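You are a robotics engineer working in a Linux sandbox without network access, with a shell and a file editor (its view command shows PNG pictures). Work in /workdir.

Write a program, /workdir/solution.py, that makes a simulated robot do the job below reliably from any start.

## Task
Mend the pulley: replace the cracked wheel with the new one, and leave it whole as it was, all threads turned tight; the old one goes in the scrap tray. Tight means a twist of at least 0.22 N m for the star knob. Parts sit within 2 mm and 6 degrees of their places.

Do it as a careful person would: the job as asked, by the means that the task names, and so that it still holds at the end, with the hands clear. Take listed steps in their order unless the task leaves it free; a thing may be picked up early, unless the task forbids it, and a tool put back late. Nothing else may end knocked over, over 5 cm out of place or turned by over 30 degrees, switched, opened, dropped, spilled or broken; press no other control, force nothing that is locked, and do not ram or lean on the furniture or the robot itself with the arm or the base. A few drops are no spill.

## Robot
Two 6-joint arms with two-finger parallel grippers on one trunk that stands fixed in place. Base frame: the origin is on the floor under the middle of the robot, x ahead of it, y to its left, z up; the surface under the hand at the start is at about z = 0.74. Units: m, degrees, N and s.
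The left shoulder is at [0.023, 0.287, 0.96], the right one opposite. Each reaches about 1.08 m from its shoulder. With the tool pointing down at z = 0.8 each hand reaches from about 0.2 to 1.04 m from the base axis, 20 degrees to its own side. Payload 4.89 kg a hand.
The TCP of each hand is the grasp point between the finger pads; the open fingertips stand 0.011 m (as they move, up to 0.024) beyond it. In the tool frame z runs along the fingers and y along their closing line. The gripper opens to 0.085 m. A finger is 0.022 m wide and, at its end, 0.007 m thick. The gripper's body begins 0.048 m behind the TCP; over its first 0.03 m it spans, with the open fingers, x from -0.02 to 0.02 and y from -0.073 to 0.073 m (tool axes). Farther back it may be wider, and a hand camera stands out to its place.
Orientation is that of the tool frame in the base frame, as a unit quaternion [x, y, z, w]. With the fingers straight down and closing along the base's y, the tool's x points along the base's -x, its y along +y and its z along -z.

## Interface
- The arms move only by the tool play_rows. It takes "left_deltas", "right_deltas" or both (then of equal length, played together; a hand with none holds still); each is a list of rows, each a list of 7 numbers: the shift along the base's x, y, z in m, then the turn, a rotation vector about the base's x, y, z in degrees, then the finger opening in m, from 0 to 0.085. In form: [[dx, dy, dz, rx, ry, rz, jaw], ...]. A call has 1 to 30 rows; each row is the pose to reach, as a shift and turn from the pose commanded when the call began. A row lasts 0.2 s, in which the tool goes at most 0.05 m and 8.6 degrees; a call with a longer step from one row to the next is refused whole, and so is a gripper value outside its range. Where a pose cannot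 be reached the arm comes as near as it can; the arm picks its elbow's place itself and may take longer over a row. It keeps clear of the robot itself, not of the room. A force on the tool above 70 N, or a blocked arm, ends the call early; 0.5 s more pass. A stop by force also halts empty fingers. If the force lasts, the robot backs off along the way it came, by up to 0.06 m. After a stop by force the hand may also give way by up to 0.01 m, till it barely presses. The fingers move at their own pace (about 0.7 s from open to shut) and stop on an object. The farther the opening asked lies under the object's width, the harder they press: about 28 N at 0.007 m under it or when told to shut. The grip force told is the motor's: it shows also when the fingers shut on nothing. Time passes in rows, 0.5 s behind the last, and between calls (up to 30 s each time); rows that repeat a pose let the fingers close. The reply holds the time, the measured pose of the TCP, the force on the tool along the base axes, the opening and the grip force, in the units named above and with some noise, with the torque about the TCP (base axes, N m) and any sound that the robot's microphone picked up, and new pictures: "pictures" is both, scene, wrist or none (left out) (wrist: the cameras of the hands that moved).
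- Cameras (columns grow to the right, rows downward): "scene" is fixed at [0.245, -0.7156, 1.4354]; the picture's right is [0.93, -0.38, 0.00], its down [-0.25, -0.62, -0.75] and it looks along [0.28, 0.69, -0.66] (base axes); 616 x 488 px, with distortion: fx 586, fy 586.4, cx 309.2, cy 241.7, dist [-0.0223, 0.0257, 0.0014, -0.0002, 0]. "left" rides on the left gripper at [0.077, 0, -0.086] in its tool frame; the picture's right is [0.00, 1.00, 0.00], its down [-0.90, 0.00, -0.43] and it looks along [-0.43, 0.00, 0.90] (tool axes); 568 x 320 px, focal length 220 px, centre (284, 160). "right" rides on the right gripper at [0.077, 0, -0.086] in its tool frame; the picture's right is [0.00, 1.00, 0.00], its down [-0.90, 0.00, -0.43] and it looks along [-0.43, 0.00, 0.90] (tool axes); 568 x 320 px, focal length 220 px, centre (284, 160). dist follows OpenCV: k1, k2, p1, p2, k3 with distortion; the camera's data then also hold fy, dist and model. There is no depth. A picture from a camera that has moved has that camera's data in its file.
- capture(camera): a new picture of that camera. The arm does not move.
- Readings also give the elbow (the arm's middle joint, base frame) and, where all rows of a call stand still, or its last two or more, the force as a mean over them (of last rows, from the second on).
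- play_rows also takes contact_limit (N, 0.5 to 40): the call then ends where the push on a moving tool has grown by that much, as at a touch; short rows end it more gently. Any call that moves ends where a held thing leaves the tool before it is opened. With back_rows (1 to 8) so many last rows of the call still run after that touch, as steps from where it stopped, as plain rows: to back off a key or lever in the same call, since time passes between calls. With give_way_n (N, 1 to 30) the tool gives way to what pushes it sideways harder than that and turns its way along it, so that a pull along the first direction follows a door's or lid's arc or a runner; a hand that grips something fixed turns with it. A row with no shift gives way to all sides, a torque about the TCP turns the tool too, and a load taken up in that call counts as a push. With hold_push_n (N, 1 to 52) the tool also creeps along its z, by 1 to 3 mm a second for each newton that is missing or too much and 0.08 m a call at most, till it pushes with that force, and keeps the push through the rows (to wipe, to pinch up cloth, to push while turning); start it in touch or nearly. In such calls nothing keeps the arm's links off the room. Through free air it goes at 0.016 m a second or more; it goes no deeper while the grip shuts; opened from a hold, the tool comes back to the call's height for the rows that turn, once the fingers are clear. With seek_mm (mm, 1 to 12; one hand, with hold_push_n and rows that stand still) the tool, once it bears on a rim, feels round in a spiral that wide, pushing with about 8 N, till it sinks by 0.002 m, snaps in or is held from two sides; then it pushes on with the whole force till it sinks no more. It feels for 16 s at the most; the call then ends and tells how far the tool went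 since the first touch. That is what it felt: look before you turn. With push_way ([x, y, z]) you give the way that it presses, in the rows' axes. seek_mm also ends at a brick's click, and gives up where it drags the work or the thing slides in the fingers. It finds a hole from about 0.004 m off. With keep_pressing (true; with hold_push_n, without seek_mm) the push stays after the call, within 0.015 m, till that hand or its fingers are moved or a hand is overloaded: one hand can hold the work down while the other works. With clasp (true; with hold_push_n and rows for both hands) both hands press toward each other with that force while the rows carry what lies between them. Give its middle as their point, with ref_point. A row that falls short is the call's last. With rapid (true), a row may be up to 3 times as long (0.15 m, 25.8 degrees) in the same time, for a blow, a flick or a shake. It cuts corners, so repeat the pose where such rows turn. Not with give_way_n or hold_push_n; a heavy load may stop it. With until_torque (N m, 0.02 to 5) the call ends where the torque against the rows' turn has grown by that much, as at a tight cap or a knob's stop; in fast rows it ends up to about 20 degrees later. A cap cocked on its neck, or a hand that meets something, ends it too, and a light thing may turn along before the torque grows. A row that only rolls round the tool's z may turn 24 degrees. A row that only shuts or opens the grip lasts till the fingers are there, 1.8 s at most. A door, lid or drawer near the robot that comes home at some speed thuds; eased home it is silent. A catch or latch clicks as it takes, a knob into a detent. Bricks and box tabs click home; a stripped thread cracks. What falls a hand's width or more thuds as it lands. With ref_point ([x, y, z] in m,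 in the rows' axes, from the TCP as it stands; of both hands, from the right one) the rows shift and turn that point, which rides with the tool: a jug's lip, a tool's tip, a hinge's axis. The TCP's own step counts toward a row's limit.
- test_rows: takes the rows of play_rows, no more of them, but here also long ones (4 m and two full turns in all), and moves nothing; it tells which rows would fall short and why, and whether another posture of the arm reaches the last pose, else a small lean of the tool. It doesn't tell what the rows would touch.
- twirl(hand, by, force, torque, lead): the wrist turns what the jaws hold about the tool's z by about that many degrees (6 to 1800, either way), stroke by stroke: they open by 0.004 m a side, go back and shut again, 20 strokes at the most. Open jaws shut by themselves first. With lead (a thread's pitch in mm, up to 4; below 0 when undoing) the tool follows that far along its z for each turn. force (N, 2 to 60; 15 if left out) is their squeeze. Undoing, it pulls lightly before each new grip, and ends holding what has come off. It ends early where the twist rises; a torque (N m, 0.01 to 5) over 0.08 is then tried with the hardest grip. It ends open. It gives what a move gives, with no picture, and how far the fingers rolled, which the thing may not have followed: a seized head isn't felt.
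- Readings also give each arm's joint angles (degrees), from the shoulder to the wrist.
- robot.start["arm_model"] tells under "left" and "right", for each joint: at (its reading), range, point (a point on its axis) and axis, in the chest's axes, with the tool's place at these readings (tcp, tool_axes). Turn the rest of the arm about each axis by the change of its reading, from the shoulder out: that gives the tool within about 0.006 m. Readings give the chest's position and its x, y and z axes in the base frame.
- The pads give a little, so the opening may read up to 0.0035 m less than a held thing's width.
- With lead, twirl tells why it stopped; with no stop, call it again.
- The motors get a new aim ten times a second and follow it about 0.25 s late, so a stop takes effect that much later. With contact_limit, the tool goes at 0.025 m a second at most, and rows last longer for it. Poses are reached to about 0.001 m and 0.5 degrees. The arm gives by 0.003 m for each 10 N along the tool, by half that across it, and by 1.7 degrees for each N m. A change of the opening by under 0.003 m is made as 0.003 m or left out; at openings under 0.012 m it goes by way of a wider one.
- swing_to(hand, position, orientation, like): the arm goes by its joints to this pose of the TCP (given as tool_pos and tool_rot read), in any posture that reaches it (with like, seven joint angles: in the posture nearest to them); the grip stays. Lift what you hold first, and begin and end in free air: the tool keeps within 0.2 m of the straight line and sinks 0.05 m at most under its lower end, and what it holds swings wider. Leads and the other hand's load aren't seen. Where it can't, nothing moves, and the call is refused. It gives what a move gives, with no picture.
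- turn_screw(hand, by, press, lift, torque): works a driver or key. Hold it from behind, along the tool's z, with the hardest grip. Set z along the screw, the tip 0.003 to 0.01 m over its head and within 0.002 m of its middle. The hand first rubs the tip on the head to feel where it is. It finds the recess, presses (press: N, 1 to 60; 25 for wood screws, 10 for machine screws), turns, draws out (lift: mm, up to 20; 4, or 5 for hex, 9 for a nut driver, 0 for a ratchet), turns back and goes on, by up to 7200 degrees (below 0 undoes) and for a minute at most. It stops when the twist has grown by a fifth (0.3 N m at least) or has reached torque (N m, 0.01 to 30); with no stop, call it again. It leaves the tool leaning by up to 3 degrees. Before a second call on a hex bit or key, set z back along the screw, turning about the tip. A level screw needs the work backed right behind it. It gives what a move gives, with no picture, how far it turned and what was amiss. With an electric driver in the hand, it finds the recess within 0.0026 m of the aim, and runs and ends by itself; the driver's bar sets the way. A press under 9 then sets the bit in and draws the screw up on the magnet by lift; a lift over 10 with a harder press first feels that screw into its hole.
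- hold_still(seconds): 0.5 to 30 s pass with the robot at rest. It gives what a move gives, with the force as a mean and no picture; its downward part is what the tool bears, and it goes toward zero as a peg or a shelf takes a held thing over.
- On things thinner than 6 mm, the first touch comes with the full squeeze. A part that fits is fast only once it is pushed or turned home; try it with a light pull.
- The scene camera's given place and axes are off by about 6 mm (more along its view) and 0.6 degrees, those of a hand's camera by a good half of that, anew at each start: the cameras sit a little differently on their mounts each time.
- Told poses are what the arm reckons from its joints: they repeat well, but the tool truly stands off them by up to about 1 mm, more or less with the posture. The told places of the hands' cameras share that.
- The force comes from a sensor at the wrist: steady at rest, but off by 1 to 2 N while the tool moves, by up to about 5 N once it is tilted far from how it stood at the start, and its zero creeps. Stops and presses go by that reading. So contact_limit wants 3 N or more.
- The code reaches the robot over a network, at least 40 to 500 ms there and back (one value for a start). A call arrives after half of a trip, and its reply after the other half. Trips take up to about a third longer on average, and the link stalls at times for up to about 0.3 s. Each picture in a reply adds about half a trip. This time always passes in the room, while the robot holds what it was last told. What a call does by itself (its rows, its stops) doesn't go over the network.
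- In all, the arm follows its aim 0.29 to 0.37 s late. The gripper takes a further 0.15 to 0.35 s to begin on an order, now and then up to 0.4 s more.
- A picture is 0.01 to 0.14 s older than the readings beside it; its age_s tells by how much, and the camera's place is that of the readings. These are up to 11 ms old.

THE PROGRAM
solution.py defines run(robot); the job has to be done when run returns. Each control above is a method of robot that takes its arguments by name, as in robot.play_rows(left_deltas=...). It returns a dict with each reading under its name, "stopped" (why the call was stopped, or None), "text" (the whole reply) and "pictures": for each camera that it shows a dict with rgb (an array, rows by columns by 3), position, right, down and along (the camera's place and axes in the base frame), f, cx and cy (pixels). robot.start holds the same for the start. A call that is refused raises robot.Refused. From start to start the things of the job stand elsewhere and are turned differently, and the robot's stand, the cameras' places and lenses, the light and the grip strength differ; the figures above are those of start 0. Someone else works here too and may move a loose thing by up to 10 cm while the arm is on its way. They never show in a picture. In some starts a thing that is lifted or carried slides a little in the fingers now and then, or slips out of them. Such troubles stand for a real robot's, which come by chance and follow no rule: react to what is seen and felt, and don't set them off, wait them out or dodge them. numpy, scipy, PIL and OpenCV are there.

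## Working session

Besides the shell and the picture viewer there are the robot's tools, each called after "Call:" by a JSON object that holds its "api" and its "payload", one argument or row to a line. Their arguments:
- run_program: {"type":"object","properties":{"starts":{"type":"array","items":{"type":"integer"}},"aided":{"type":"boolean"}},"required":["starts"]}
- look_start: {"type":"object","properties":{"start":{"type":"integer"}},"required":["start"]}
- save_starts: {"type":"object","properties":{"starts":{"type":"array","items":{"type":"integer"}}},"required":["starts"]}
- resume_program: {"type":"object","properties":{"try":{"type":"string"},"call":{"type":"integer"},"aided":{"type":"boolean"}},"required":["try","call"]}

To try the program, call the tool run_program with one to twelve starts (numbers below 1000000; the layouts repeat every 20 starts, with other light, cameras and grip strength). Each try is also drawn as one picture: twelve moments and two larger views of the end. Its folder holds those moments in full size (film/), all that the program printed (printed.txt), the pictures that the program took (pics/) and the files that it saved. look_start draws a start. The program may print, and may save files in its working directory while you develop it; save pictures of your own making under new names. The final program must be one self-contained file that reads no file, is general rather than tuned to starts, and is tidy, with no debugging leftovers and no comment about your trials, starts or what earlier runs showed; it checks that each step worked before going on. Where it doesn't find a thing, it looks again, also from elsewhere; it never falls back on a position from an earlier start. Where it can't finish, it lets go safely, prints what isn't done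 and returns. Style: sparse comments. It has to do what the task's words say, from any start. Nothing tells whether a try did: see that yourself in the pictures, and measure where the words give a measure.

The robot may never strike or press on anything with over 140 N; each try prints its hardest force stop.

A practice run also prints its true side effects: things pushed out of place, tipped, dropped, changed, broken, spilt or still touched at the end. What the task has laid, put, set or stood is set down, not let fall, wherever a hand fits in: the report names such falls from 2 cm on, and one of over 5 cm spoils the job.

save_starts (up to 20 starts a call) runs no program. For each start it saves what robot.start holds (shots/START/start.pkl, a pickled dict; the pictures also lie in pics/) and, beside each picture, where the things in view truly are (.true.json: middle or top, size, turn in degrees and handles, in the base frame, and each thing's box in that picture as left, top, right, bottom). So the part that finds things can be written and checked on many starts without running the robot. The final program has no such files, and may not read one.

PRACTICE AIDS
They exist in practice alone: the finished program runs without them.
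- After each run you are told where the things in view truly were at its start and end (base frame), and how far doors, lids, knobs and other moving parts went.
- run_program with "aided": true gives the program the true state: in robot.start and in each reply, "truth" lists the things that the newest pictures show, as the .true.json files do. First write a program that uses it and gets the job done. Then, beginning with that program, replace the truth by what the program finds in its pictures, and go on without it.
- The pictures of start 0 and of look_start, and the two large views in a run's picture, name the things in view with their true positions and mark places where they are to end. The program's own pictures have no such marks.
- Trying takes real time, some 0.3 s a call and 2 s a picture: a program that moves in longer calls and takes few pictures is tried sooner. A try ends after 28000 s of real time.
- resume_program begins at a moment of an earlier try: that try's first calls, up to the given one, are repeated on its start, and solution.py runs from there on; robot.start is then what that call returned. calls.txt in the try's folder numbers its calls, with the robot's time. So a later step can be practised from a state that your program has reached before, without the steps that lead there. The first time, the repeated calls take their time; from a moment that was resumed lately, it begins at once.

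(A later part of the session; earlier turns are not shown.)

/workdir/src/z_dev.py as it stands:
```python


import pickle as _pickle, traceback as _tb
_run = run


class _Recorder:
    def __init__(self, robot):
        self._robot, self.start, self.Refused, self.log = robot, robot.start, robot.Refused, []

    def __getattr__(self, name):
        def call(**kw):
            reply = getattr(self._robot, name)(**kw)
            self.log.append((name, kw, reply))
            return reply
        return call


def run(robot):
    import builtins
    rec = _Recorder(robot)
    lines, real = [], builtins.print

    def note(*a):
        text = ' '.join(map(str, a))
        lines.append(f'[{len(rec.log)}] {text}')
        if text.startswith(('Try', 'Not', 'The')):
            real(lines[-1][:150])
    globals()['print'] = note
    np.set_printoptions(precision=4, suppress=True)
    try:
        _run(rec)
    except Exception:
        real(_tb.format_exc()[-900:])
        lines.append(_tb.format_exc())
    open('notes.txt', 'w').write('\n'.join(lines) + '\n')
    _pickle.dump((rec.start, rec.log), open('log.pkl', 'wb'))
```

View /workdir/v/m.png

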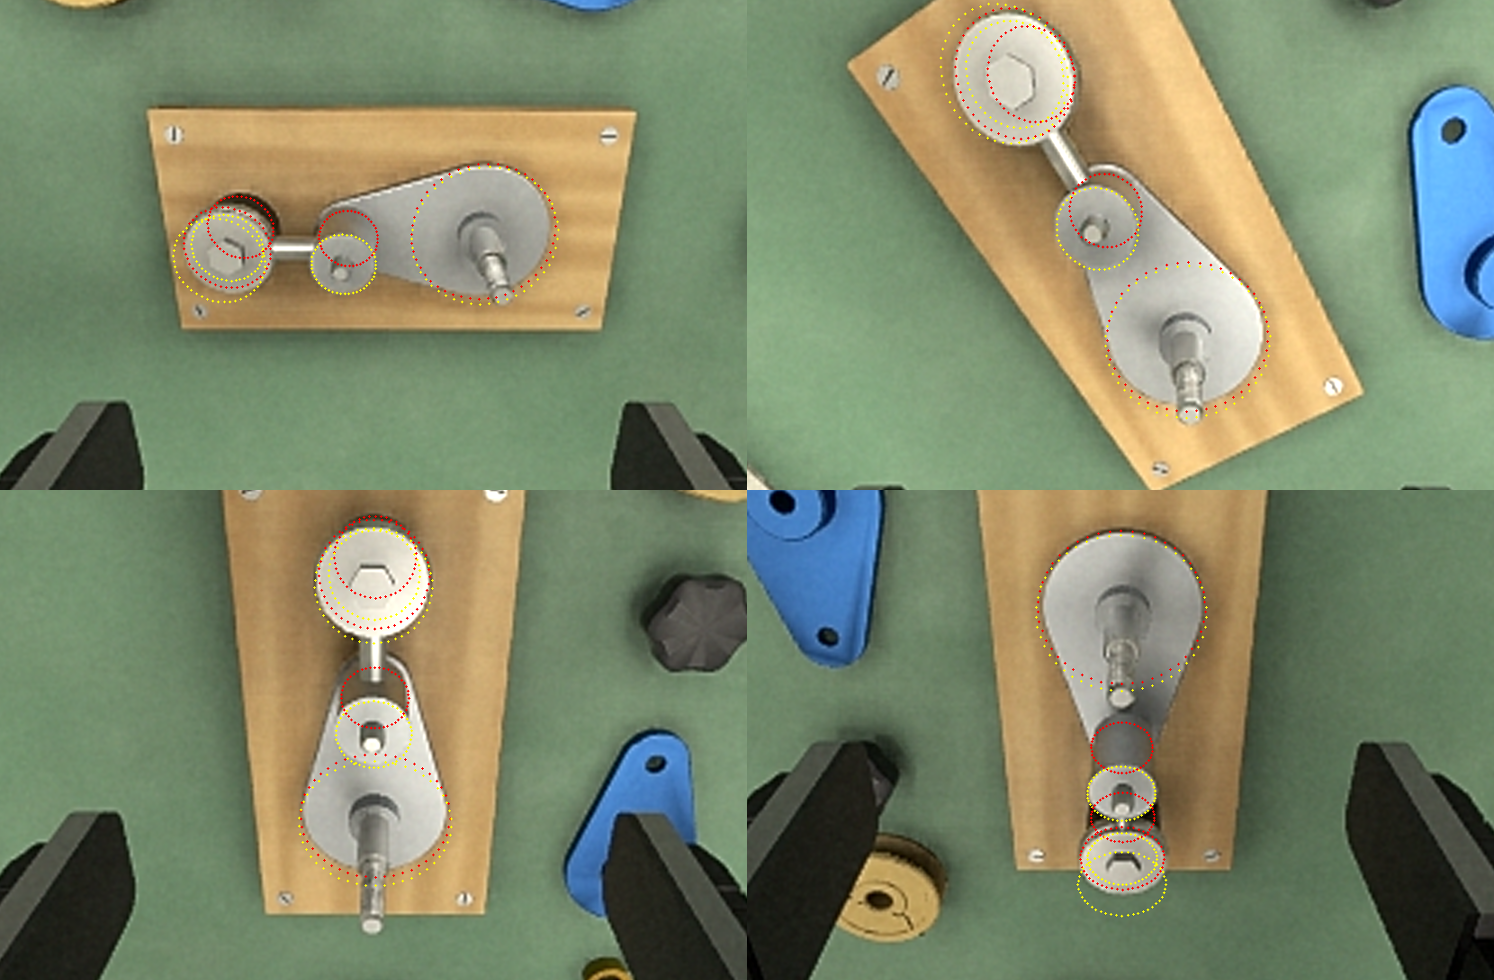

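```bash
cd /workdir && ls && cat build.sh && wc -l src/* && cat src/a_vision.py
```

```text
ba.py
base.txt
build.sh
cm.py
col.py
cs.py
ds.py
g2.py
geo.py
lg.py
mont.py
pics
runs
shots
slips.py
sol.py
solution.py
src
start0
t1.py
t2.py
t3.py
tune.py
v
cd /workdir
if [ "$1" = final ]; then cat src/a_vision.py src/b_robot.py src/c_job.py > solution.py; else cat src/a_vision.py src/b_robot.py src/c_job.py src/z_dev.py > solution.py; fi
cat src/a_vision.py src/b_robot.py src/c_job.py > sol.py
python3 -c "import sol"
  357 src/a_vision.py
  130 src/b_robot.py
  385 src/c_job.py
   37 src/z_dev.py
  909 total
"""Replace the cracked wheel of the pulley and put the old one in the scrap tray."""
from dataclasses import dataclass, field

import cv2
import numpy as np
from scipy.optimize import least_squares
from scipy.spatial.transform import Rotation as Rot

MM = 0.001
UP = np.array([0.0, 0.0, 1.0])
DOWN = Rot.from_quat([0, 1, 0, 0])


def turn(yaw):
    return Rot.from_euler('z', yaw, degrees=True)


def wrap(angle):
    return (angle + 180) % 360 - 180


@dataclass
class Pose:
    p: np.ndarray
    R: Rot = field(default_factory=Rot.identity)

    def __call__(self, points):
        return self.R.apply(points) + self.p

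    def __mul__(self, other):
        return Pose(self(other.p), self.R * other.R)

    def inv(self):
        return Pose(-self.R.inv().apply(self.p), self.R.inv())

    @property
    def axis(self):
        return self.R.apply(UP)

    @property
    def tilt(self):
        return np.degrees(np.arccos(np.clip(self.axis[2], -1, 1)))

    @property
    def yaw(self):
        x = self.R.apply([1, 0, 0])
        return np.degrees(np.arctan2(x[1], x[0]))


def pose_at(x, y, z, yaw=0.0):
    return Pose(np.array([x, y, z], float), turn(yaw))


# ---------------------------------------------------------------- the things

def ring(radius, z, x=0.0, y=0.0, lobes=0.0):
    a = np.radians(np.arange(0, 360, 7.5))
    r = radius + lobes * np.cos(6 * a)
    return np.c_[x + r * np.cos(a), y + r * np.sin(a), np.full(len(a), z)] * MM


@dataclass(eq=False)
class Part:
    """A part's frame has its origin in the foot of its bore and z along the bore."""
    name: str
    colour: str
    outline: np.ndarray
    height: float
    width: float = 0.0
    grip_z: float = 0.0
    seat_z: float = 0.0
    yaws: range = range(1)


WHEEL_OUTLINE = np.vstack([ring(28.3, 0), ring(28.3, 13.5)])
NEW_WHEEL = Part('new wheel', 'white', WHEEL_OUTLINE, 0.016, 0.056, 0.0220, 0.026)
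OLD_WHEEL = Part('cracked wheel', 'tan', WHEEL_OUTLINE, 0.016, 0.056, 0.0220, 0.026)
SPACER = Part('spacer', 'brass', np.vstack([ring(11.1, 0.3), ring(11.1, 6.5)]), 0.008, 0.022, 0.0252, 0.042)
COVER = Part('cover', 'blue',
             np.vstack([ring(r, z, y=y) for r, y in ((29.4, 0), (13.7, -56)) for z in (0.3, 3.5)]
                       + [ring(13.5, 16)]), 0.016, 0.028, 0.0312, 0.0503, range(0, 360, 15))
KNOB = Part('star knob', 'dark',
            np.vstack([ring(15.8, z, lobes=2.8) for z in (15.5, 16.5)]),
            0.021, 0.036, 0.0255, 0.0663, range(0, 60, 20))
TRAY = Part('scrap tray', 'red',
            np.vstack([ring(11, z, x, y) for z in (4, 26) for x in (-43.5, 43.5) for y in (-54, 54)]), 0.030,
            yaws=range(0, 180, 10))

# The board's frame has its origin on the table under the axle; the pin lies along -y.
BOARD = Part('pulley board', 'tan',
             np.array([[x, y, z] for x in (-0.05, 0.05) for y in (0.060, -0.135) for z in (0, 0.01)]), 0.010,
             yaws=range(0, 180, 10))
SCREWS = np.array([[x, y, 0.010] for x in (-0.04, 0.04) for y in (0.050, -0.125)])
STUD_TOP = 0.0776


# ------------------------------------------------------------------ pictures

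def ramp(value, zero, one):
    return np.clip((value - zero) / (one - zero), 0, 1)


def sample(image, uv, how=cv2.INTER_LINEAR):
    uv = uv.astype(np.float32)
    return cv2.remap(image, uv[..., 0], uv[..., 1], how, borderMode=cv2.BORDER_REPLICATE)


class View:
    """A picture with its camera, and soft masks of the colours that matter."""

    def __init__(self, picture, mount=np.zeros(6)):
        axes = np.array([picture['right'], picture['down'], picture['along']]).T
        self.told = Pose(np.array(picture['position'], float), Rot.from_matrix(axes))
        self.camera = self.mounted(mount)
        self.focal = np.array([picture['f'], picture.get('fy', picture['f'])])
        self.centre = np.array([picture['cx'], picture['cy']])
        self.k = np.array(picture.get('dist', [0, 0]))[:2]
        self.rgb = picture['rgb'].astype(np.float32)
        self.size = np.array(self.rgb.shape[1::-1])
        self.hidden = np.zeros(self.rgb.shape[:2], np.float32)

        smooth = cv2.GaussianBlur(self.rgb, (0, 0), 0.7) + 6
        log = np.log(smooth)
        green = log[..., 1] - (log[..., 0] + log[..., 2]) / 2
        warm = log[..., 0] - log[..., 2]
        light = log.mean(axis=2)
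        mat = (green > 0.12) & (green < 0.32) & (np.abs(warm) < 0.25) & (light > 3.9)
        if mat.mean() > 0.03:
            green += 0.2 - np.median(green[mat])
            warm -= np.median(warm[mat])
            light -= np.median(light[mat])
        else:
            light -= np.log(110)
        r, g, b = np.moveaxis(smooth / smooth.mean(axis=2, keepdims=True), 2, 0)
        self.features = np.dstack([np.log(smooth.mean(axis=2)), 3 * (g - (r + b) / 2), r - b])
        plain = ramp(np.abs(warm), 0.35, 0.2)
        grey = ramp(green, 0.13, 0.07) * plain
        self.mask = {
            'table': ramp(green, 0.07, 0.13) * plain * ramp(light, -1.25, -1.0),
            'white': grey * ramp(light, -0.35, -0.05),
            'dark': grey * ramp(light, -0.3, -0.55),
            'blue': ramp(warm, -0.3, -0.55),
            'tan': ramp(warm, 0.25, 0.45) * ramp(green, -0.2, -0.1),
            'brass': ramp(warm, 0.75, 1.05) * ramp(green, 0.0, 0.12),
            'red': ramp(warm, 0.3, 0.5) * ramp(green, -0.1, -0.25),
        }

    def mounted(self, mount):
        return self.told * Pose(mount[:3], Rot.from_rotvec(mount[3:]))

    def project(self, points, camera=None):
        q = (camera or self.camera).inv()(np.reshape(points, (-1, 3)))
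        xy = q[:, :2] / np.maximum(q[:, 2:], 0.01)
        r2 = np.minimum((xy ** 2).sum(axis=1, keepdims=True), 1)
        uv = xy * (1 + self.k[0] * r2 + self.k[1] * r2 ** 2) * self.focal + self.centre
        return uv.reshape(*np.shape(points)[:-1], 2)

    def on_plane(self, uv, z):
        xy = (np.reshape(uv, (-1, 2)) - self.centre) / self.focal
        rays = self.camera.R.apply(np.c_[xy, np.ones(len(xy))])
        return self.camera.p + rays * ((z - self.camera.p[2]) / np.minimum(rays[:, 2:], -0.01))

    def shows(self, uv):
        inside = ((uv > 1) & (uv < self.size - 2)).all(axis=-1)
        return inside & (sample(self.hidden, np.atleast_2d(uv)[None] if uv.ndim < 3 else uv)
                         .reshape(inside.shape) < 0.5)

    def silhouette(self, points):
        mask = np.zeros(self.rgb.shape[:2], np.float32)
        hull = cv2.convexHull(np.clip(self.project(points), -2000, 2000).round().astype(np.int32))
        return cv2.fillConvexPoly(mask, hull, 1.0)


def grid(centre, z, half, step):
    g = np.arange(-round(half / step), round(half / step) + 1) * step
    x, y = np.meshgrid(centre[0] + g, centre[1] + g, indexing='ij')
    return np.dstack([x, y, np.full(x.shape, z)])


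def outline_samples(view, part, pose, count=72):
    """Points of the part on its outline as the view has it, and the outline's outward normals."""
    uv = view.project(pose(part.outline))
    order = cv2.convexHull(uv.astype(np.float32), returnPoints=False).ravel()
    order = np.r_[order, order[0]]
    sides = np.diff(uv[order], axis=0)
    lengths = np.linalg.norm(sides, axis=1) + 1e-9
    ends = np.r_[0, np.cumsum(lengths)]
    at = (np.arange(count) + 0.5) / count * ends[-1]
    i = np.searchsorted(ends, at) - 1
    t = ((at - ends[i]) / lengths[i])[:, None]
    points = part.outline[order[i]] * (1 - t) + part.outline[order[i + 1]] * t
    normals = sides[i][:, ::-1] * [1, -1] / lengths[i][:, None]
    return points, normals


def find_edges(view, part, pose, reach):
    """Where the part's colour ends along each normal of its outline."""
    points, normals = outline_samples(view, part, pose)
    uv = view.project(pose(points))
    steps = np.arange(-reach - 2, reach + 2.25, 0.5)
    lines = uv[:, None] + normals[:, None] * steps[None, :, None]
    like = sample(view.mask[part.colour], lines)
    profile = sample(view.features, lines, cv2.INTER_CUBIC)
    slope = np.linalg.norm(profile[:, 5:-3] - profile[:, 3:-5], axis=2)
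    score = slope * np.maximum(like[:, :-8] - like[:, 8:], 0)
    row, best = np.arange(len(uv)), score.argmax(axis=1)
    found = (like[row, best] - like[row, best + 8] > 0.3) & (slope[row, best] > 0.04)
    near = np.clip(best[:, None] + np.arange(-3, 4), 0, slope.shape[1] - 1)
    weight = slope[row[:, None], near] ** 4 + 1e-12
    offset = (steps[4:-4][near] * weight).sum(axis=1) / weight.sum(axis=1)
    shown = view.shows(uv) & view.shows(uv + 2 * normals)
    use = found & shown
    return points[use], normals[use], (uv + normals * offset[:, None])[use], shown.sum()


def fit(views, part, guess, shift=(20, 20, 0.01), tilt=(0.01, 0.01, 30), frame=None, reaches=(8, 5, 3, 2, 2)):
    """Fit the part's outline to the pictures; shift (mm) and tilt (degrees) say how far off
    the guess may be along the frame's axes. Gives the pose and the share of the outline found."""
    frame = frame or Rot.identity()
    scale = np.r_[np.array(shift) * MM, np.radians(tilt)]

    def posed(x):
        step = x * scale
        return Pose(guess.p + frame.apply(step[:3]), Rot.from_rotvec(frame.apply(step[3:])) * guess.R)

    def misses(x):
        pose = posed(x)
        return np.concatenate([((view.project(pose(points)) - target) * normals).sum(axis=1)
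                               for view, (points, normals, target, _) in zip(views, edges)])

    x = np.zeros(6)
    for reach in reaches:
        edges = [find_edges(view, part, posed(x), reach) for view in views]
        if sum(len(e[0]) for e in edges) < 8:
            return guess, 0.0
        for _ in range(3):
            miss = misses(x)
            slope = np.array([(misses(x + d * 1e-3) - miss) / 1e-3 for d in np.eye(6)]).T
            weight = 1 / (1 + (miss / (0.25 * reach)) ** 2) / 0.7 ** 2
            x = x - np.linalg.solve(slope.T * weight @ slope + np.eye(6), slope.T @ (weight * miss) + x)
    shown = max(sum(e[3] for e in edges), 24 * len(views))
    return posed(x), (np.abs(misses(x)) < 1.2).sum() / shown


def tip_length(opening):
    """How far the fingertips stand beyond the TCP."""
    return np.interp(opening, [0.022, 0.036, 0.056, 0.070, 0.085], [0.0240, 0.0229, 0.0198, 0.0161, 0.0109])


def hide_fingers(view, tool, opening):
    half, tip = opening / 2, tip_length(opening)
    for side in (-1, 1):
        pad = [(0.0125, half - 0.001, tip + 0.001), (0.0125, half + 0.009, tip + 0.001),
               (0.0125, half - 0.001, tip - 0.040), (0.0125, half + 0.016, tip - 0.040)]
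        link = [(0.016, half, tip - 0.036), (0.021, half + 0.026, tip - 0.036),
                (0.021, 0.012, -0.07), (0.021, 0.078, -0.05), (0.021, 0.078, -0.07)]
        for shape in (pad, link):
            corners = [[s * x, side * y, z] for x, y, z in shape for s in (-1, 1)]
            view.hidden = np.maximum(view.hidden, view.silhouette(tool(corners)))
    view.hidden[-25:] = 1


def footprint(points, step, margin, half):
    """The points' outline from above, widened by margin, as a mask round the origin."""
    n = round(half / step)
    cells = cv2.convexHull((points[:, 1::-1] / step * 16 + 16 * n).round().astype(np.int32))
    mask = cv2.fillConvexPoly(np.zeros((2 * n + 1,) * 2, np.uint8), cells, 1, shift=4)
    return (cv2.distanceTransform(1 - mask, cv2.DIST_L2, 5) * step <= margin).astype(np.float32)


def candidates(view, part, centre, z, half):
    """Patches of the part's colour and shape near centre, as poses, the likeliest first."""
    size = np.linalg.norm(part.outline[:, :2], axis=1).max()
    step = float(np.clip(size / 12, 0.0015, 0.004))
    places = grid(centre, z + 0.6 * part.height, half + size + 0.02, step)
    uv = view.project(places)
    shown = view.shows(uv).astype(np.float32)
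    like = sample(view.mask[part.colour], uv) * shown
    paper = sample(1 - view.mask['table'], uv) * shown
    best, best_yaw = np.zeros(shown.shape), np.zeros(shown.shape)

    def mean(image, kernel):
        seen = np.maximum(cv2.filter2D(shown, -1, kernel), 0.7 * kernel.sum())
        return cv2.filter2D(image, -1, kernel) / seen

    for yaw in part.yaws:
        body, near, far = (footprint(turn(yaw).apply(part.outline), step, m, size + 0.016)
                           for m in (0, 0.004, 0.014))
        score = mean(like, body) - mean(like, far - near) - 0.3 * mean(paper, far - near)
        best_yaw[score > best] = yaw
        best = np.maximum(best, score)
    span = np.ones((2 * int(0.5 * size / step) + 1,) * 2, np.uint8)
    peaks = np.argwhere((best >= cv2.dilate(best, span)) & (best > 0.25))
    peaks = sorted(map(tuple, peaks), key=lambda ij: -best[ij])[:5]
    return [pose_at(*places[ij][:2], z, best_yaw[ij]) for ij in peaks]


def share_around(view, part, pose, colour):
    """How much of what borders on the part has this colour."""
    points, normals = outline_samples(view, part, pose)
    uv = view.project(pose(points))
    uv = uv + normals * max(4, 0.1 * np.ptp(uv, axis=0).min())
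    shown = view.shows(uv)
    return (sample(view.mask[colour], uv[None])[0] * shown).sum() / max(shown.sum(), 20)


def fit_lying(view, part, guess, reaches=(8, 5, 3, 2, 2)):
    turns = [turn(yaw) for yaw in (part.yaws if part is KNOB else [0])]
    spin = 30 if len(part.yaws) > 1 else 0.01
    return max((fit([view], part, Pose(guess.p, t * guess.R), tilt=(0.01, 0.01, spin), reaches=reaches)
                for t in turns), key=lambda result: result[1])


def find_screw(view, place, search):
    """The pixel of the grey screw head nearest to place on the wooden board, or None."""
    step, n = 0.0003, 23
    places = grid(place, place[2], search + n * step, step)
    uv = view.project(places)
    rgb = sample(view.rgb, uv, cv2.INTER_CUBIC) + 5
    greyness = (rgb[..., 2] - rgb[..., 0]) / (rgb[..., 2] + rgb[..., 0])
    radius = np.linalg.norm(grid((0, 0), 0, n * step, step), axis=2)
    disc = 1 / (1 + np.exp((radius - 0.0038) / 0.0005))
    match = cv2.matchTemplate(greyness, disc.astype(np.float32), cv2.TM_CCOEFF_NORMED)
    i, j = np.unravel_index(match.argmax(), match.shape)
    if match[i, j] < 0.8 or not (0 < i < len(match) - 1 and 0 < j < len(match) - 1):
        return None
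    if not view.shows(uv[i:i + 2 * n + 1, j:j + 2 * n + 1]).all():
        return None
    shift = [(a - c) / (a - 2 * b + c) / 2 for a, b, c in (match[i - 1:i + 2, j], match[i, j - 1:j + 2])]
    return view.project(places[i + n, j + n] + np.r_[shift, 0] * step)


def adjust(views, board, mount, z_error, search):
    """Solve for the camera's place on its mount and the board's pose from the screws in the pictures.
    Gives both and the number of sightings that agree with them."""
    seen = []
    for view in views:
        view.camera = view.mounted(mount)
        for screw in SCREWS:
            uv = find_screw(view, board(screw), search)
            if uv is not None:
                seen.append((view, screw, uv))
    if len(seen) < 3:
        return board, mount, 0
    scale = np.r_[[0.005] * 3, [0.008] * 3, 0.03, 0.03, z_error, 10]

    def solved(x):
        x = x * scale
        return pose_at(*(board.p + x[6:9]), board.yaw + x[9]), x[:6]

    def misses(x):
        pose, trial = solved(x)
        return np.array([view.project(pose(screw), view.mounted(trial)) - uv for view, screw, uv in seen])

    x = np.r_[mount / scale[:6], np.zeros(4)]
    x = least_squares(lambda x: np.r_[misses(x).ravel() / 0.3, x], x, loss='soft_l1', f_scale=2).x
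    return *solved(x), int((np.linalg.norm(misses(x), axis=1) < 0.8).sum())
```

```bash
cd /workdir && cat src/b_robot.py && cat src/z_dev.py
```

```text
# --------------------------------------------------------------------- hands

OPEN = 0.085
REACH = 0.90


class Setback(Exception):
    """A step went wrong in a way that another go may mend."""


class GiveUp(Exception):
    pass


class Hand:
    """One arm with its tool pointing down; at yaw 0 the fingers close along y and the camera is on the near side."""

    def __init__(self, robot, side):
        self.robot, self.side = robot, side
        self.sign = 1 if side == 'left' else -1
        start = robot.start
        self.shoulder = (np.array(start['chest position'])
                         + np.array(start['arm_model'][side]['point'][0]) @ np.array(start['chest axes']))
        self.mount = np.zeros(6)
        self.part = self.held = None
        self.read(start)
        self.aim_where_it_is()
        self.jaw = min(self.opening, OPEN)

    def read(self, reply):
        self.tool = Pose(np.array(reply[self.side + '_tool_pos']), Rot.from_quat(reply[self.side + '_tool_rot']))
        self.opening = reply[self.side + '_opening']
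        self.joints = reply[self.side + '_joint angles']
        self.stopped = reply.get('stopped') or ''

    def aim_where_it_is(self):
        self.aim = self.tool
        by_joints = self.sign * (self.joints[6] - self.joints[0])
        self.yaw = by_joints + wrap(Pose(self.tool.p, self.tool.R * DOWN.inv()).yaw - by_joints)

    def reaches(self, p):
        return 0.25 < np.linalg.norm((p - self.shoulder)[:2]) < REACH

    def play(self, rows, **options):
        rows = [[*map(float, row), float(self.jaw)] for row in rows]
        self.read(self.robot.play_rows(**{self.side + '_deltas': rows}, **options))

    def move(self, p=None, yaw=None, jaw=None, step=0.045, spin=8.0, **options):
        """Go straight to the pose; gives False where something stopped the hand."""
        p = self.aim.p if p is None else np.array(p, float)
        yaw = self.yaw if yaw is None else yaw
        self.jaw = self.jaw if jaw is None else min(jaw, OPEN)
        count = int(max(1, np.ceil(np.linalg.norm(p - self.aim.p) / step), np.ceil(abs(yaw - self.yaw) / spin)))
        way = [(self.aim.p + (p - self.aim.p) * t, self.yaw + (yaw - self.yaw) * t)
               for t in np.arange(1, count + 1) / count]
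        for first in range(0, count, 20):
            leg = way[first:first + 20]
            rows = [[*(at - self.aim.p), *(turn(to) * DOWN * self.aim.R.inv()).as_rotvec(degrees=True)]
                    for at, to in leg + leg[-1:]]
            self.play(rows, **options)
            self.aim, self.yaw = Pose(leg[-1][0], turn(leg[-1][1]) * DOWN), leg[-1][1]
            if self.stopped or np.linalg.norm(self.tool.p - self.aim.p) > 0.0012:
                self.aim_where_it_is()
            if self.stopped:
                return False
        return True

    def go(self, p, yaw=None, jaw=None):
        """Move through free air, and check that the hand got there with what it holds."""
        p = np.array(p, float)
        step = 0.02 if self.part else 0.045
        for _ in range(3):
            free = self.move(p, yaw, jaw, step)
            self.check_grip()
            if not free:
                raise Setback(f'the {self.side} hand was stopped: {self.stopped}')
            if np.linalg.norm(self.tool.p - p) < 0.0012:
                return
        if np.linalg.norm(self.tool.p - p) > 0.004:
            raise Setback(f'the {self.side} hand fell short of its goal')

    def at_height(self, z):
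        return np.r_[self.aim.p[:2], z]

    def lower(self, z, force=5):
        """Go down gently to z; gives whether the hand touched something on the way."""
        touched = not self.move(self.at_height(z), step=0.005, contact_limit=force)
        self.check_grip()
        return touched

    def seek(self):
        self.play([[0] * 6] * 3, hold_push_n=6, seek_mm=3)
        self.aim_where_it_is()
        self.check_grip()

    def twirl(self, by, **options):
        self.read(self.robot.twirl(hand=self.side, by=by, force=15, **options))
        self.aim_where_it_is()
        self.jaw = min(self.opening, OPEN)

    def grip(self, part, pose):
        self.move(jaw=0)
        if abs(self.opening - part.width) > 0.004:
            self.move(jaw=part.width + 0.02)
            raise Setback(f'the fingers missed the {part.name}')
        self.part, self.held = part, self.tool.inv() * pose
        self.held.p[1] = 0

    def check_grip(self):
        if self.part and self.opening < self.part.width - 0.008:
            part, self.part = self.part, None
            raise Setback(f'the {part.name} slipped out of the fingers')

    def release(self):
        part, self.part = self.part, None
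        self.move(jaw=part.width + 0.014)

    @property
    def load(self):
        return self.tool * self.held

    def view(self, picture):
        view = View(picture, self.mount)
        hide_fingers(view, self.tool, self.opening)
        return view

    def look(self):
        return self.view(self.robot.capture(camera=self.side)['pictures'][self.side])


import pickle as _pickle, traceback as _tb
_run = run


class _Recorder:
    def __init__(self, robot):
        self._robot, self.start, self.Refused, self.log = robot, robot.start, robot.Refused, []

    def __getattr__(self, name):
        def call(**kw):
            reply = getattr(self._robot, name)(**kw)
            self.log.append((name, kw, reply))
            return reply
        return call


def run(robot):
    import builtins
    rec = _Recorder(robot)
    lines, real = [], builtins.print

    def note(*a):
        text = ' '.join(map(str, a))
        lines.append(f'[{len(rec.log)}] {text}')
        if text.startswith(('Try', 'Not', 'The')):
            real(lines[-1][:150])
    globals()['print'] = note
    np.set_printoptions(precision=4, suppress=True)
    try:
        _run(rec)
    except Exception:
        real(_tb.format_exc()[-900:])
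        lines.append(_tb.format_exc())
    open('notes.txt', 'w').write('\n'.join(lines) + '\n')
    _pickle.dump((rec.start, rec.log), open('log.pkl', 'wb'))
```

```bash
cd /workdir && cat src/c_job.py
```

```text
# ----------------------------------------------------------------------- job

TABLE_Z = 0.74
WORK_AREA = np.array([0.68, 0.03])
ATTEMPTS = 6
CLEAR = 0.097
PITCH = 1.25
TIGHT = 0.30
BARE_AXLE = {OLD_WHEEL: 0.026, NEW_WHEEL: 0.026, SPACER: 0.042, COVER: 0.050, KNOB: 0.0663}


class Job:
    def __init__(self, robot):
        self.robot = robot
        self.left, self.right = Hand(robot, 'left'), Hand(robot, 'right')
        self.hand = self.left
        self.table = TABLE_Z
        self.board = self.stack = None
        self.last_seen = {}
        self.todo = ['undo the star knob', 'take off the cover and the spacer',
                     'put the cracked wheel in the scrap tray', 'fit the new wheel', 'fit the spacer',
                     'fit the cover', 'screw the star knob tight']

    # -- getting about

    def travel(self, p, yaw, jaw=None):
        """Go there over the pulley, and sideways only at the nearer x, away from the leaflet behind it."""
        hand = self.hand
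        below = hand.part.grip_z if hand.part else 0.024
        z = min(max(hand.aim.p[2], p[2], self.table + CLEAR + below), self.table + 0.32)
        x = min(hand.aim.p[0], p[0])
        if abs(z - hand.aim.p[2]) > 0.003:
            hand.go(hand.at_height(z))
        if x < hand.aim.p[0] - 0.03:
            hand.go((x, hand.aim.p[1], z))
        if x < p[0] - 0.03:
            hand.go((x, p[1], z), yaw, jaw)
        hand.go((p[0], p[1], z), yaw, jaw)
        if abs(z - p[2]) > 0.001:
            hand.go(p)

    def stand_aside(self, hand):
        working, self.hand = self.hand, hand
        self.travel(np.array([0.55, 0.56 * hand.sign, self.table + 0.50]), 0)
        self.hand = working

    def use(self, hand):
        if hand is not self.hand:
            self.stand_aside(self.hand)
            self.hand = hand

    def views_from_afar(self):
        for x, y in ((0.62, 0.05), (0.70, -0.10), (0.70, 0.28), (0.48, 0.25), (0.48, -0.15), (0.82, 0.1)):
            p = np.array([x, y, self.table + 0.32])
            if self.hand.reaches(p):
                self.travel(p, 0, OPEN)
                yield self.hand.look()

    # -- the pulley

    def board_in(self, view):
        best, best_score = None, 0.25
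        for guess in candidates(view, BOARD, WORK_AREA, self.table, 0.45):
            pose, quality = fit_lying(view, BOARD, guess)
            if quality < 0.45 or share_around(view, BOARD, pose, 'table') < 0.7:
                continue
            for way in (pose, pose * pose_at(0, -0.075, 0, 180)):
                cover = view.silhouette((way * pose_at(0, 0, COVER.seat_z))(COVER.outline)) * (1 - view.hidden)
                score = (cover * view.mask['blue']).sum() / max(cover.sum(), 1)
                if score > best_score:
                    best, best_score = way, score
        return best

    def survey_screws(self):
        """Pictures of the board from several sides, for the place of the camera on its mount."""
        hand, views = self.hand, []
        for x, y, z, yaw in ((-0.02, -0.04, 0.19, 0), (0.01, -0.04, 0.14, 0), (0.0, -0.02, 0.16, 60),
                             (0.0, -0.08, 0.15, 90), (0.0, -0.05, 0.16, -60), (0.0, 0.02, 0.15, -90)):
            p = self.board((x, y, z))
            if hand.reaches(p):
                self.travel(p, self.board.yaw + yaw, OPEN)
                views.append(hand.look())
        return views

    def find_pulley(self):
        hand = self.hand
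        for view in self.views_from_afar():
            self.board = self.board_in(view)
            if self.board is None:
                continue
            views = self.survey_screws()
            for count, search in ((1, 0.018), (2, 0.010), (4, 0.008), (6, 0.005), (6, 0.002)):
                self.board, hand.mount, agreed = adjust(views[:count], self.board, hand.mount, 0.001, search)
            print('screws', agreed, self.board.p, self.board.yaw, hand.mount)
            if agreed >= 10:
                self.table += self.feel_stack() - (KNOB.seat_z + KNOB.height)
                self.board.p[2], self.stack = self.table, KNOB.seat_z + KNOB.height
                for search in (0.008, 0.002):
                    self.board, hand.mount, agreed = adjust(views, self.board, hand.mount, 0.00005, search)
                print('screws', agreed, self.board.p, self.board.yaw, hand.mount)
                return
            hand.mount = np.zeros(6)
        raise GiveUp('the pulley was not found')

    def feel_stack(self):
        """The height of what is on the axle, felt with a finger on either side of it."""
        hand, tip = self.hand, tip_length(0.016)
        self.travel(self.board((0, 0, CLEAR + tip + 0.003)), self.board.yaw + 90, 0.016)
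        hand.lower(self.table + 0.020 + tip, force=4)
        height = hand.tool.p[2] - tip - self.table
        print('stack', round(height * 1000, 1))
        self.stack = height
        return height

    def yaw_at_axle(self, part):
        return self.board.yaw + (90 if part in (OLD_WHEEL, NEW_WHEEL) else 0)

    def reach_for_axle(self, part, foot):
        hand = self.hand
        self.travel(self.board((0, 0, CLEAR + 0.027)), self.yaw_at_axle(part), part.width + 0.018)
        if hand.lower(self.table + foot + part.grip_z):
            raise Setback(f'the fingers met something beside the {part.name}')

    def lift_off(self):
        hand = self.hand
        if not hand.move(hand.at_height(self.table + CLEAR + hand.part.grip_z), step=0.005, contact_limit=12):
            hand.check_grip()
            hand.release()
            raise Setback('the part stuck on the axle')
        hand.check_grip()

    def take_off(self, part, top):
        hand = self.hand
        foot, self.stack = top - part.height, None
        self.reach_for_axle(part, foot)
        if part is KNOB:
            for _ in range(8):
                hand.twirl(-1800, lead=-PITCH)
                if 'come off' in hand.stopped:
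                    break
            else:
                raise Setback('the star knob did not come off')
            foot = hand.tool.p[2] - part.grip_z - self.table
        hand.grip(part, self.board * pose_at(0, 0, foot))
        self.lift_off()

    def put_on(self):
        hand, part, self.stack = self.hand, self.hand.part, None
        yaw = hand.yaw + wrap(self.board.yaw - hand.load.yaw) if part is COVER else self.yaw_at_axle(part)
        offset = (turn(yaw) * DOWN).apply(hand.held.p)
        self.travel(self.board((0, 0, CLEAR)) - offset, yaw)
        view = hand.look()
        pose, quality = fit([view], part, hand.load, shift=(6, 1, 0.01), tilt=(0.01, 0.01, 10), frame=hand.tool.R, reaches=(14, 8, 4, 2, 2))
        moved = hand.tool.R.inv().apply(pose.p - hand.load.p)
        print('   in hand', part.name, (moved * 1000).round(1), round(wrap(pose.yaw - hand.load.yaw), 1), round(quality, 2))
        if np.linalg.norm(moved) > 0.003:
            raise Setback(f'the {part.name} slid in the fingers')
        rest = self.table + (STUD_TOP - 0.0036 if part is KNOB else part.seat_z) - offset[2]
        for _ in range(4):
            hand.lower(rest - 0.003)
            print('   above seat', round((hand.tool.p[2] - rest) * 1000, 1), hand.stopped[-50:])
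            if hand.tool.p[2] < rest + 0.002:
                break
            hand.seek()
            print('   seek', round((hand.tool.p[2] - rest) * 1000, 1), hand.stopped[-90:])
            if hand.tool.p[2] < rest + 0.002:
                break
        else:
            self.lift_off()
            raise Setback(f'the {part.name} did not go down on the axle')
        if part is not KNOB:
            hand.release()

    def screw_tight(self):
        hand = self.hand
        hand.part = None
        for _ in range(6):
            hand.twirl(1800, lead=PITCH, torque=0.4)
            print('   twirl', hand.stopped[-70:], hand.tool.p, hand.yaw)
            if 'torque' in hand.stopped:
                return
        raise Setback('the star knob did not get tight')

    def knob_is_tight(self):
        hand = self.hand
        self.reach_for_axle(KNOB, KNOB.seat_z)
        hand.grip(KNOB, self.board * pose_at(0, 0, KNOB.seat_z))
        hand.move(yaw=hand.yaw - 30, spin=1.5, until_torque=TIGHT)
        tight = 'torque' in hand.stopped
        print('   tight', hand.stopped, hand.yaw)
        hand.release()
        return tight

    # -- loose things

    def sightings(self, view, part, centre, half, least):
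        found = []
        for guess in candidates(view, part, centre, self.table, half):
            pose, quality = fit_lying(view, part, guess)
            around = share_around(view, part, pose, 'table')
            print('   see', part.name, pose.p.round(4), round(pose.yaw), round(quality, 2), round(around, 2))
            if quality >= least and around > 0.55:
                found.append((quality + around, pose))
        return [pose for _, pose in sorted(found, key=lambda entry: -entry[0])]

    def look_closely(self, part, hint):
        height = 0.19 if part is TRAY else 0.13
        p = np.r_[hint.p[0] - 0.01, hint.p[1], self.table + height]
        if not self.hand.reaches(p):
            return None
        self.travel(p, 0, OPEN)
        self.view = self.hand.look()
        found = self.sightings(self.view, part, hint.p, 0.13, 0.4 if part is TRAY else 0.6)
        return found[0] if found else None

    def find(self, part):
        pose = self.look_closely(part, self.last_seen[part]) if part in self.last_seen else None
        views = self.views_from_afar()
        while pose is None:
            view = next(views, None)
            if view is None:
                raise GiveUp(f'the {part.name} was not found')
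            for hint in self.sightings(view, part, WORK_AREA, 0.42, 0.35 if part is TRAY else 0.5):
                pose = hint if part is TRAY else self.look_closely(part, hint)
                if pose:
                    break
        self.last_seen[part] = pose
        return pose

    def grip_yaw(self, view, part, pose):
        if part is COVER:
            return wrap(2 * pose.yaw) / 2
        half = part.width / 2
        fingers = np.array([[x, side * (half + y), 0] for x in np.linspace(-0.014, 0.014, 7)
                            for y in np.linspace(0.008, 0.024, 5) for side in (-1, 1)])

        def crowding(yaw):
            uv = view.project(pose.p + turn(yaw).apply(fingers))[None]
            return 1 - sample(view.mask['table'] + view.mask[part.colour], uv).clip(0, 1).mean() + abs(yaw) / 2000

        return min(range(-90, 91, 15), key=crowding)

    def pick_up(self, part):
        hand = self.hand
        pose = self.find(part)
        yaw = self.grip_yaw(self.view, part, pose)
        self.travel(pose.p + UP * (part.grip_z + 0.035), yaw, part.width + 0.02)
        pose, quality = fit_lying(hand.look(), part, pose)
        print('   near', part.name, pose.p.round(4), round(pose.yaw, 1), round(quality, 2), 'yaw', yaw)
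        if quality < 0.6:
            raise Setback(f'the {part.name} is no longer where it was')
        self.last_seen[part] = pose
        hand.go(np.r_[pose.p[:2], hand.aim.p[2]])
        if hand.lower(pose.p[2] + part.grip_z):
            raise Setback(f'the fingers met something beside the {part.name}')
        hand.grip(part, pose)

    def free_place(self, view, part, wish):
        """The clear patch of table nearest to wish, in front of the pulley."""
        step = 0.004
        places = grid(wish, self.table, 0.28, step)
        uv = view.project(places)
        clear = (sample(view.mask['table'], uv) > 0.5) & view.shows(uv)
        room = np.r_[part.outline, ring(part.width / 2 / MM + 16, 0)]
        shape = footprint(turn(self.board.yaw).apply(room), step, 0.012, 0.10)
        fits = cv2.filter2D(1 - clear.astype(np.float32), -1, shape, borderType=cv2.BORDER_REPLICATE) < 2.5
        places = [p for p in places[fits & (places[..., 0] < self.board.p[0] - 0.07)] if self.hand.reaches(p)]
        return min(places, key=lambda p: np.linalg.norm((p - wish)[:2]), default=None)

    def choose_place(self, part):
        hand = self.hand
        yaw = hand.yaw + wrap(self.board.yaw - hand.load.yaw) if hand.part is COVER else 0
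        wish = self.board.p + (-0.115, {KNOB: -0.08, COVER: 0.04, SPACER: 0.11}.get(part, -0.15), 0)
        for back in (0.09, 0.17, 0.25):
            self.travel(np.r_[self.board.p[0] - back, wish[1], self.table + 0.14], yaw)
            place = self.free_place(hand.look(), part, wish)
            if place is not None:
                return place
        raise GiveUp(f'there is no room to lay down the {part.name}')

    def lay_down(self, place=None):
        hand, part = self.hand, self.hand.part
        yaw = hand.yaw + wrap(self.board.yaw - hand.load.yaw) if part is COVER else 0
        for _ in range(3):
            if self.set_down(self.choose_place(part) if place is None else place, yaw):
                return
            place = None
        raise GiveUp(f'there is no room to lay down the {part.name}')

    def set_down(self, place, yaw):
        hand, part = self.hand, self.hand.part
        p = place - (turn(yaw) * DOWN).apply(hand.held.p)
        self.travel(p + UP * (self.table + CLEAR - place[2]), yaw)
        hand.lower(p[2] - 0.004)
        print('   set down', part.name, place.round(3), round((hand.tool.p[2] - p[2]) * 1000, 1))
        if hand.tool.p[2] > p[2] + 0.016:
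            return False
        self.last_seen[part] = pose_at(*hand.load.p[:2], place[2], hand.load.yaw)
        hand.release()
        return True

    # -- the steps

    def persist(self, step, *arguments):
        for _ in range(ATTEMPTS):
            try:
                return step(*arguments)
            except Setback as setback:
                print(f'Trying again: {setback}')
                self.stack = None
                if self.hand.part:
                    self.lay_down()
        raise GiveUp('too many tries went wrong')

    def remove(self, part):
        top = self.stack or self.feel_stack()
        if top > BARE_AXLE[part] + 0.003:
            place = self.choose_place(part)
            self.take_off(part, top)
            self.lay_down(place)

    def scrap_old_wheel(self):
        self.use(self.left)
        tray = self.find(TRAY)
        if self.left.reaches(tray.p):
            top = self.feel_stack()
            if top > BARE_AXLE[OLD_WHEEL] + 0.003:
                self.take_off(OLD_WHEEL, top)
        else:
            self.remove(OLD_WHEEL)
        if not self.hand.part:
            if not self.left.reaches(tray.p):
                self.use(self.right)
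                views = self.survey_screws()
                for search in (0.018, 0.008, 0.002):
                    _, self.right.mount, agreed = adjust(views, self.board, self.right.mount, 0.00005, search)
                print('screws', agreed, self.right.mount)
            self.pick_up(OLD_WHEEL)
        hand = self.hand
        self.travel(tray.p + UP * (CLEAR + OLD_WHEEL.grip_z), wrap(2 * tray.yaw) / 2)
        found = self.sightings(hand.look(), TRAY, tray.p, 0.13, 0.35)
        if not found:
            raise Setback('the scrap tray is no longer where it was')
        tray = self.last_seen[TRAY] = found[0]
        if not self.set_down(tray.p + UP * 0.004, wrap(2 * tray.yaw) / 2):
            raise Setback('the cracked wheel met something over the scrap tray')
        self.travel(tray.p + (-0.01, 0, 0.19), 0, OPEN)
        hand.look()

    def fit_part(self, part):
        self.use(self.left)
        seated = part.seat_z + part.height
        for _ in range(ATTEMPTS):
            top = self.stack or self.feel_stack()
            if abs(top - seated) < 0.002 and (part is not KNOB or self.knob_is_tight()):
                return
            if top > BARE_AXLE[part] + 0.003:
                self.take_off(part, top)
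            else:
                self.pick_up(part)
            self.put_on()
            if part is KNOB:
                self.screw_tight()
        raise GiveUp(f'the {part.name} does not sit where it belongs')

    def work(self):
        self.stand_aside(self.right)
        self.find_pulley()
        for part in (KNOB, COVER, SPACER):
            self.persist(self.remove, part)
        self.persist(self.scrap_old_wheel)
        for part in (NEW_WHEEL, SPACER, COVER, KNOB):
            self.persist(self.fit_part, part)
        self.stand_aside(self.hand)


def run(robot):
    job = Job(robot)
    try:
        job.work()
        print('The pulley is mended and the cracked wheel is in the scrap tray.')
    except (GiveUp, Setback) as reason:
        print(f'Not finished: {reason}')
```

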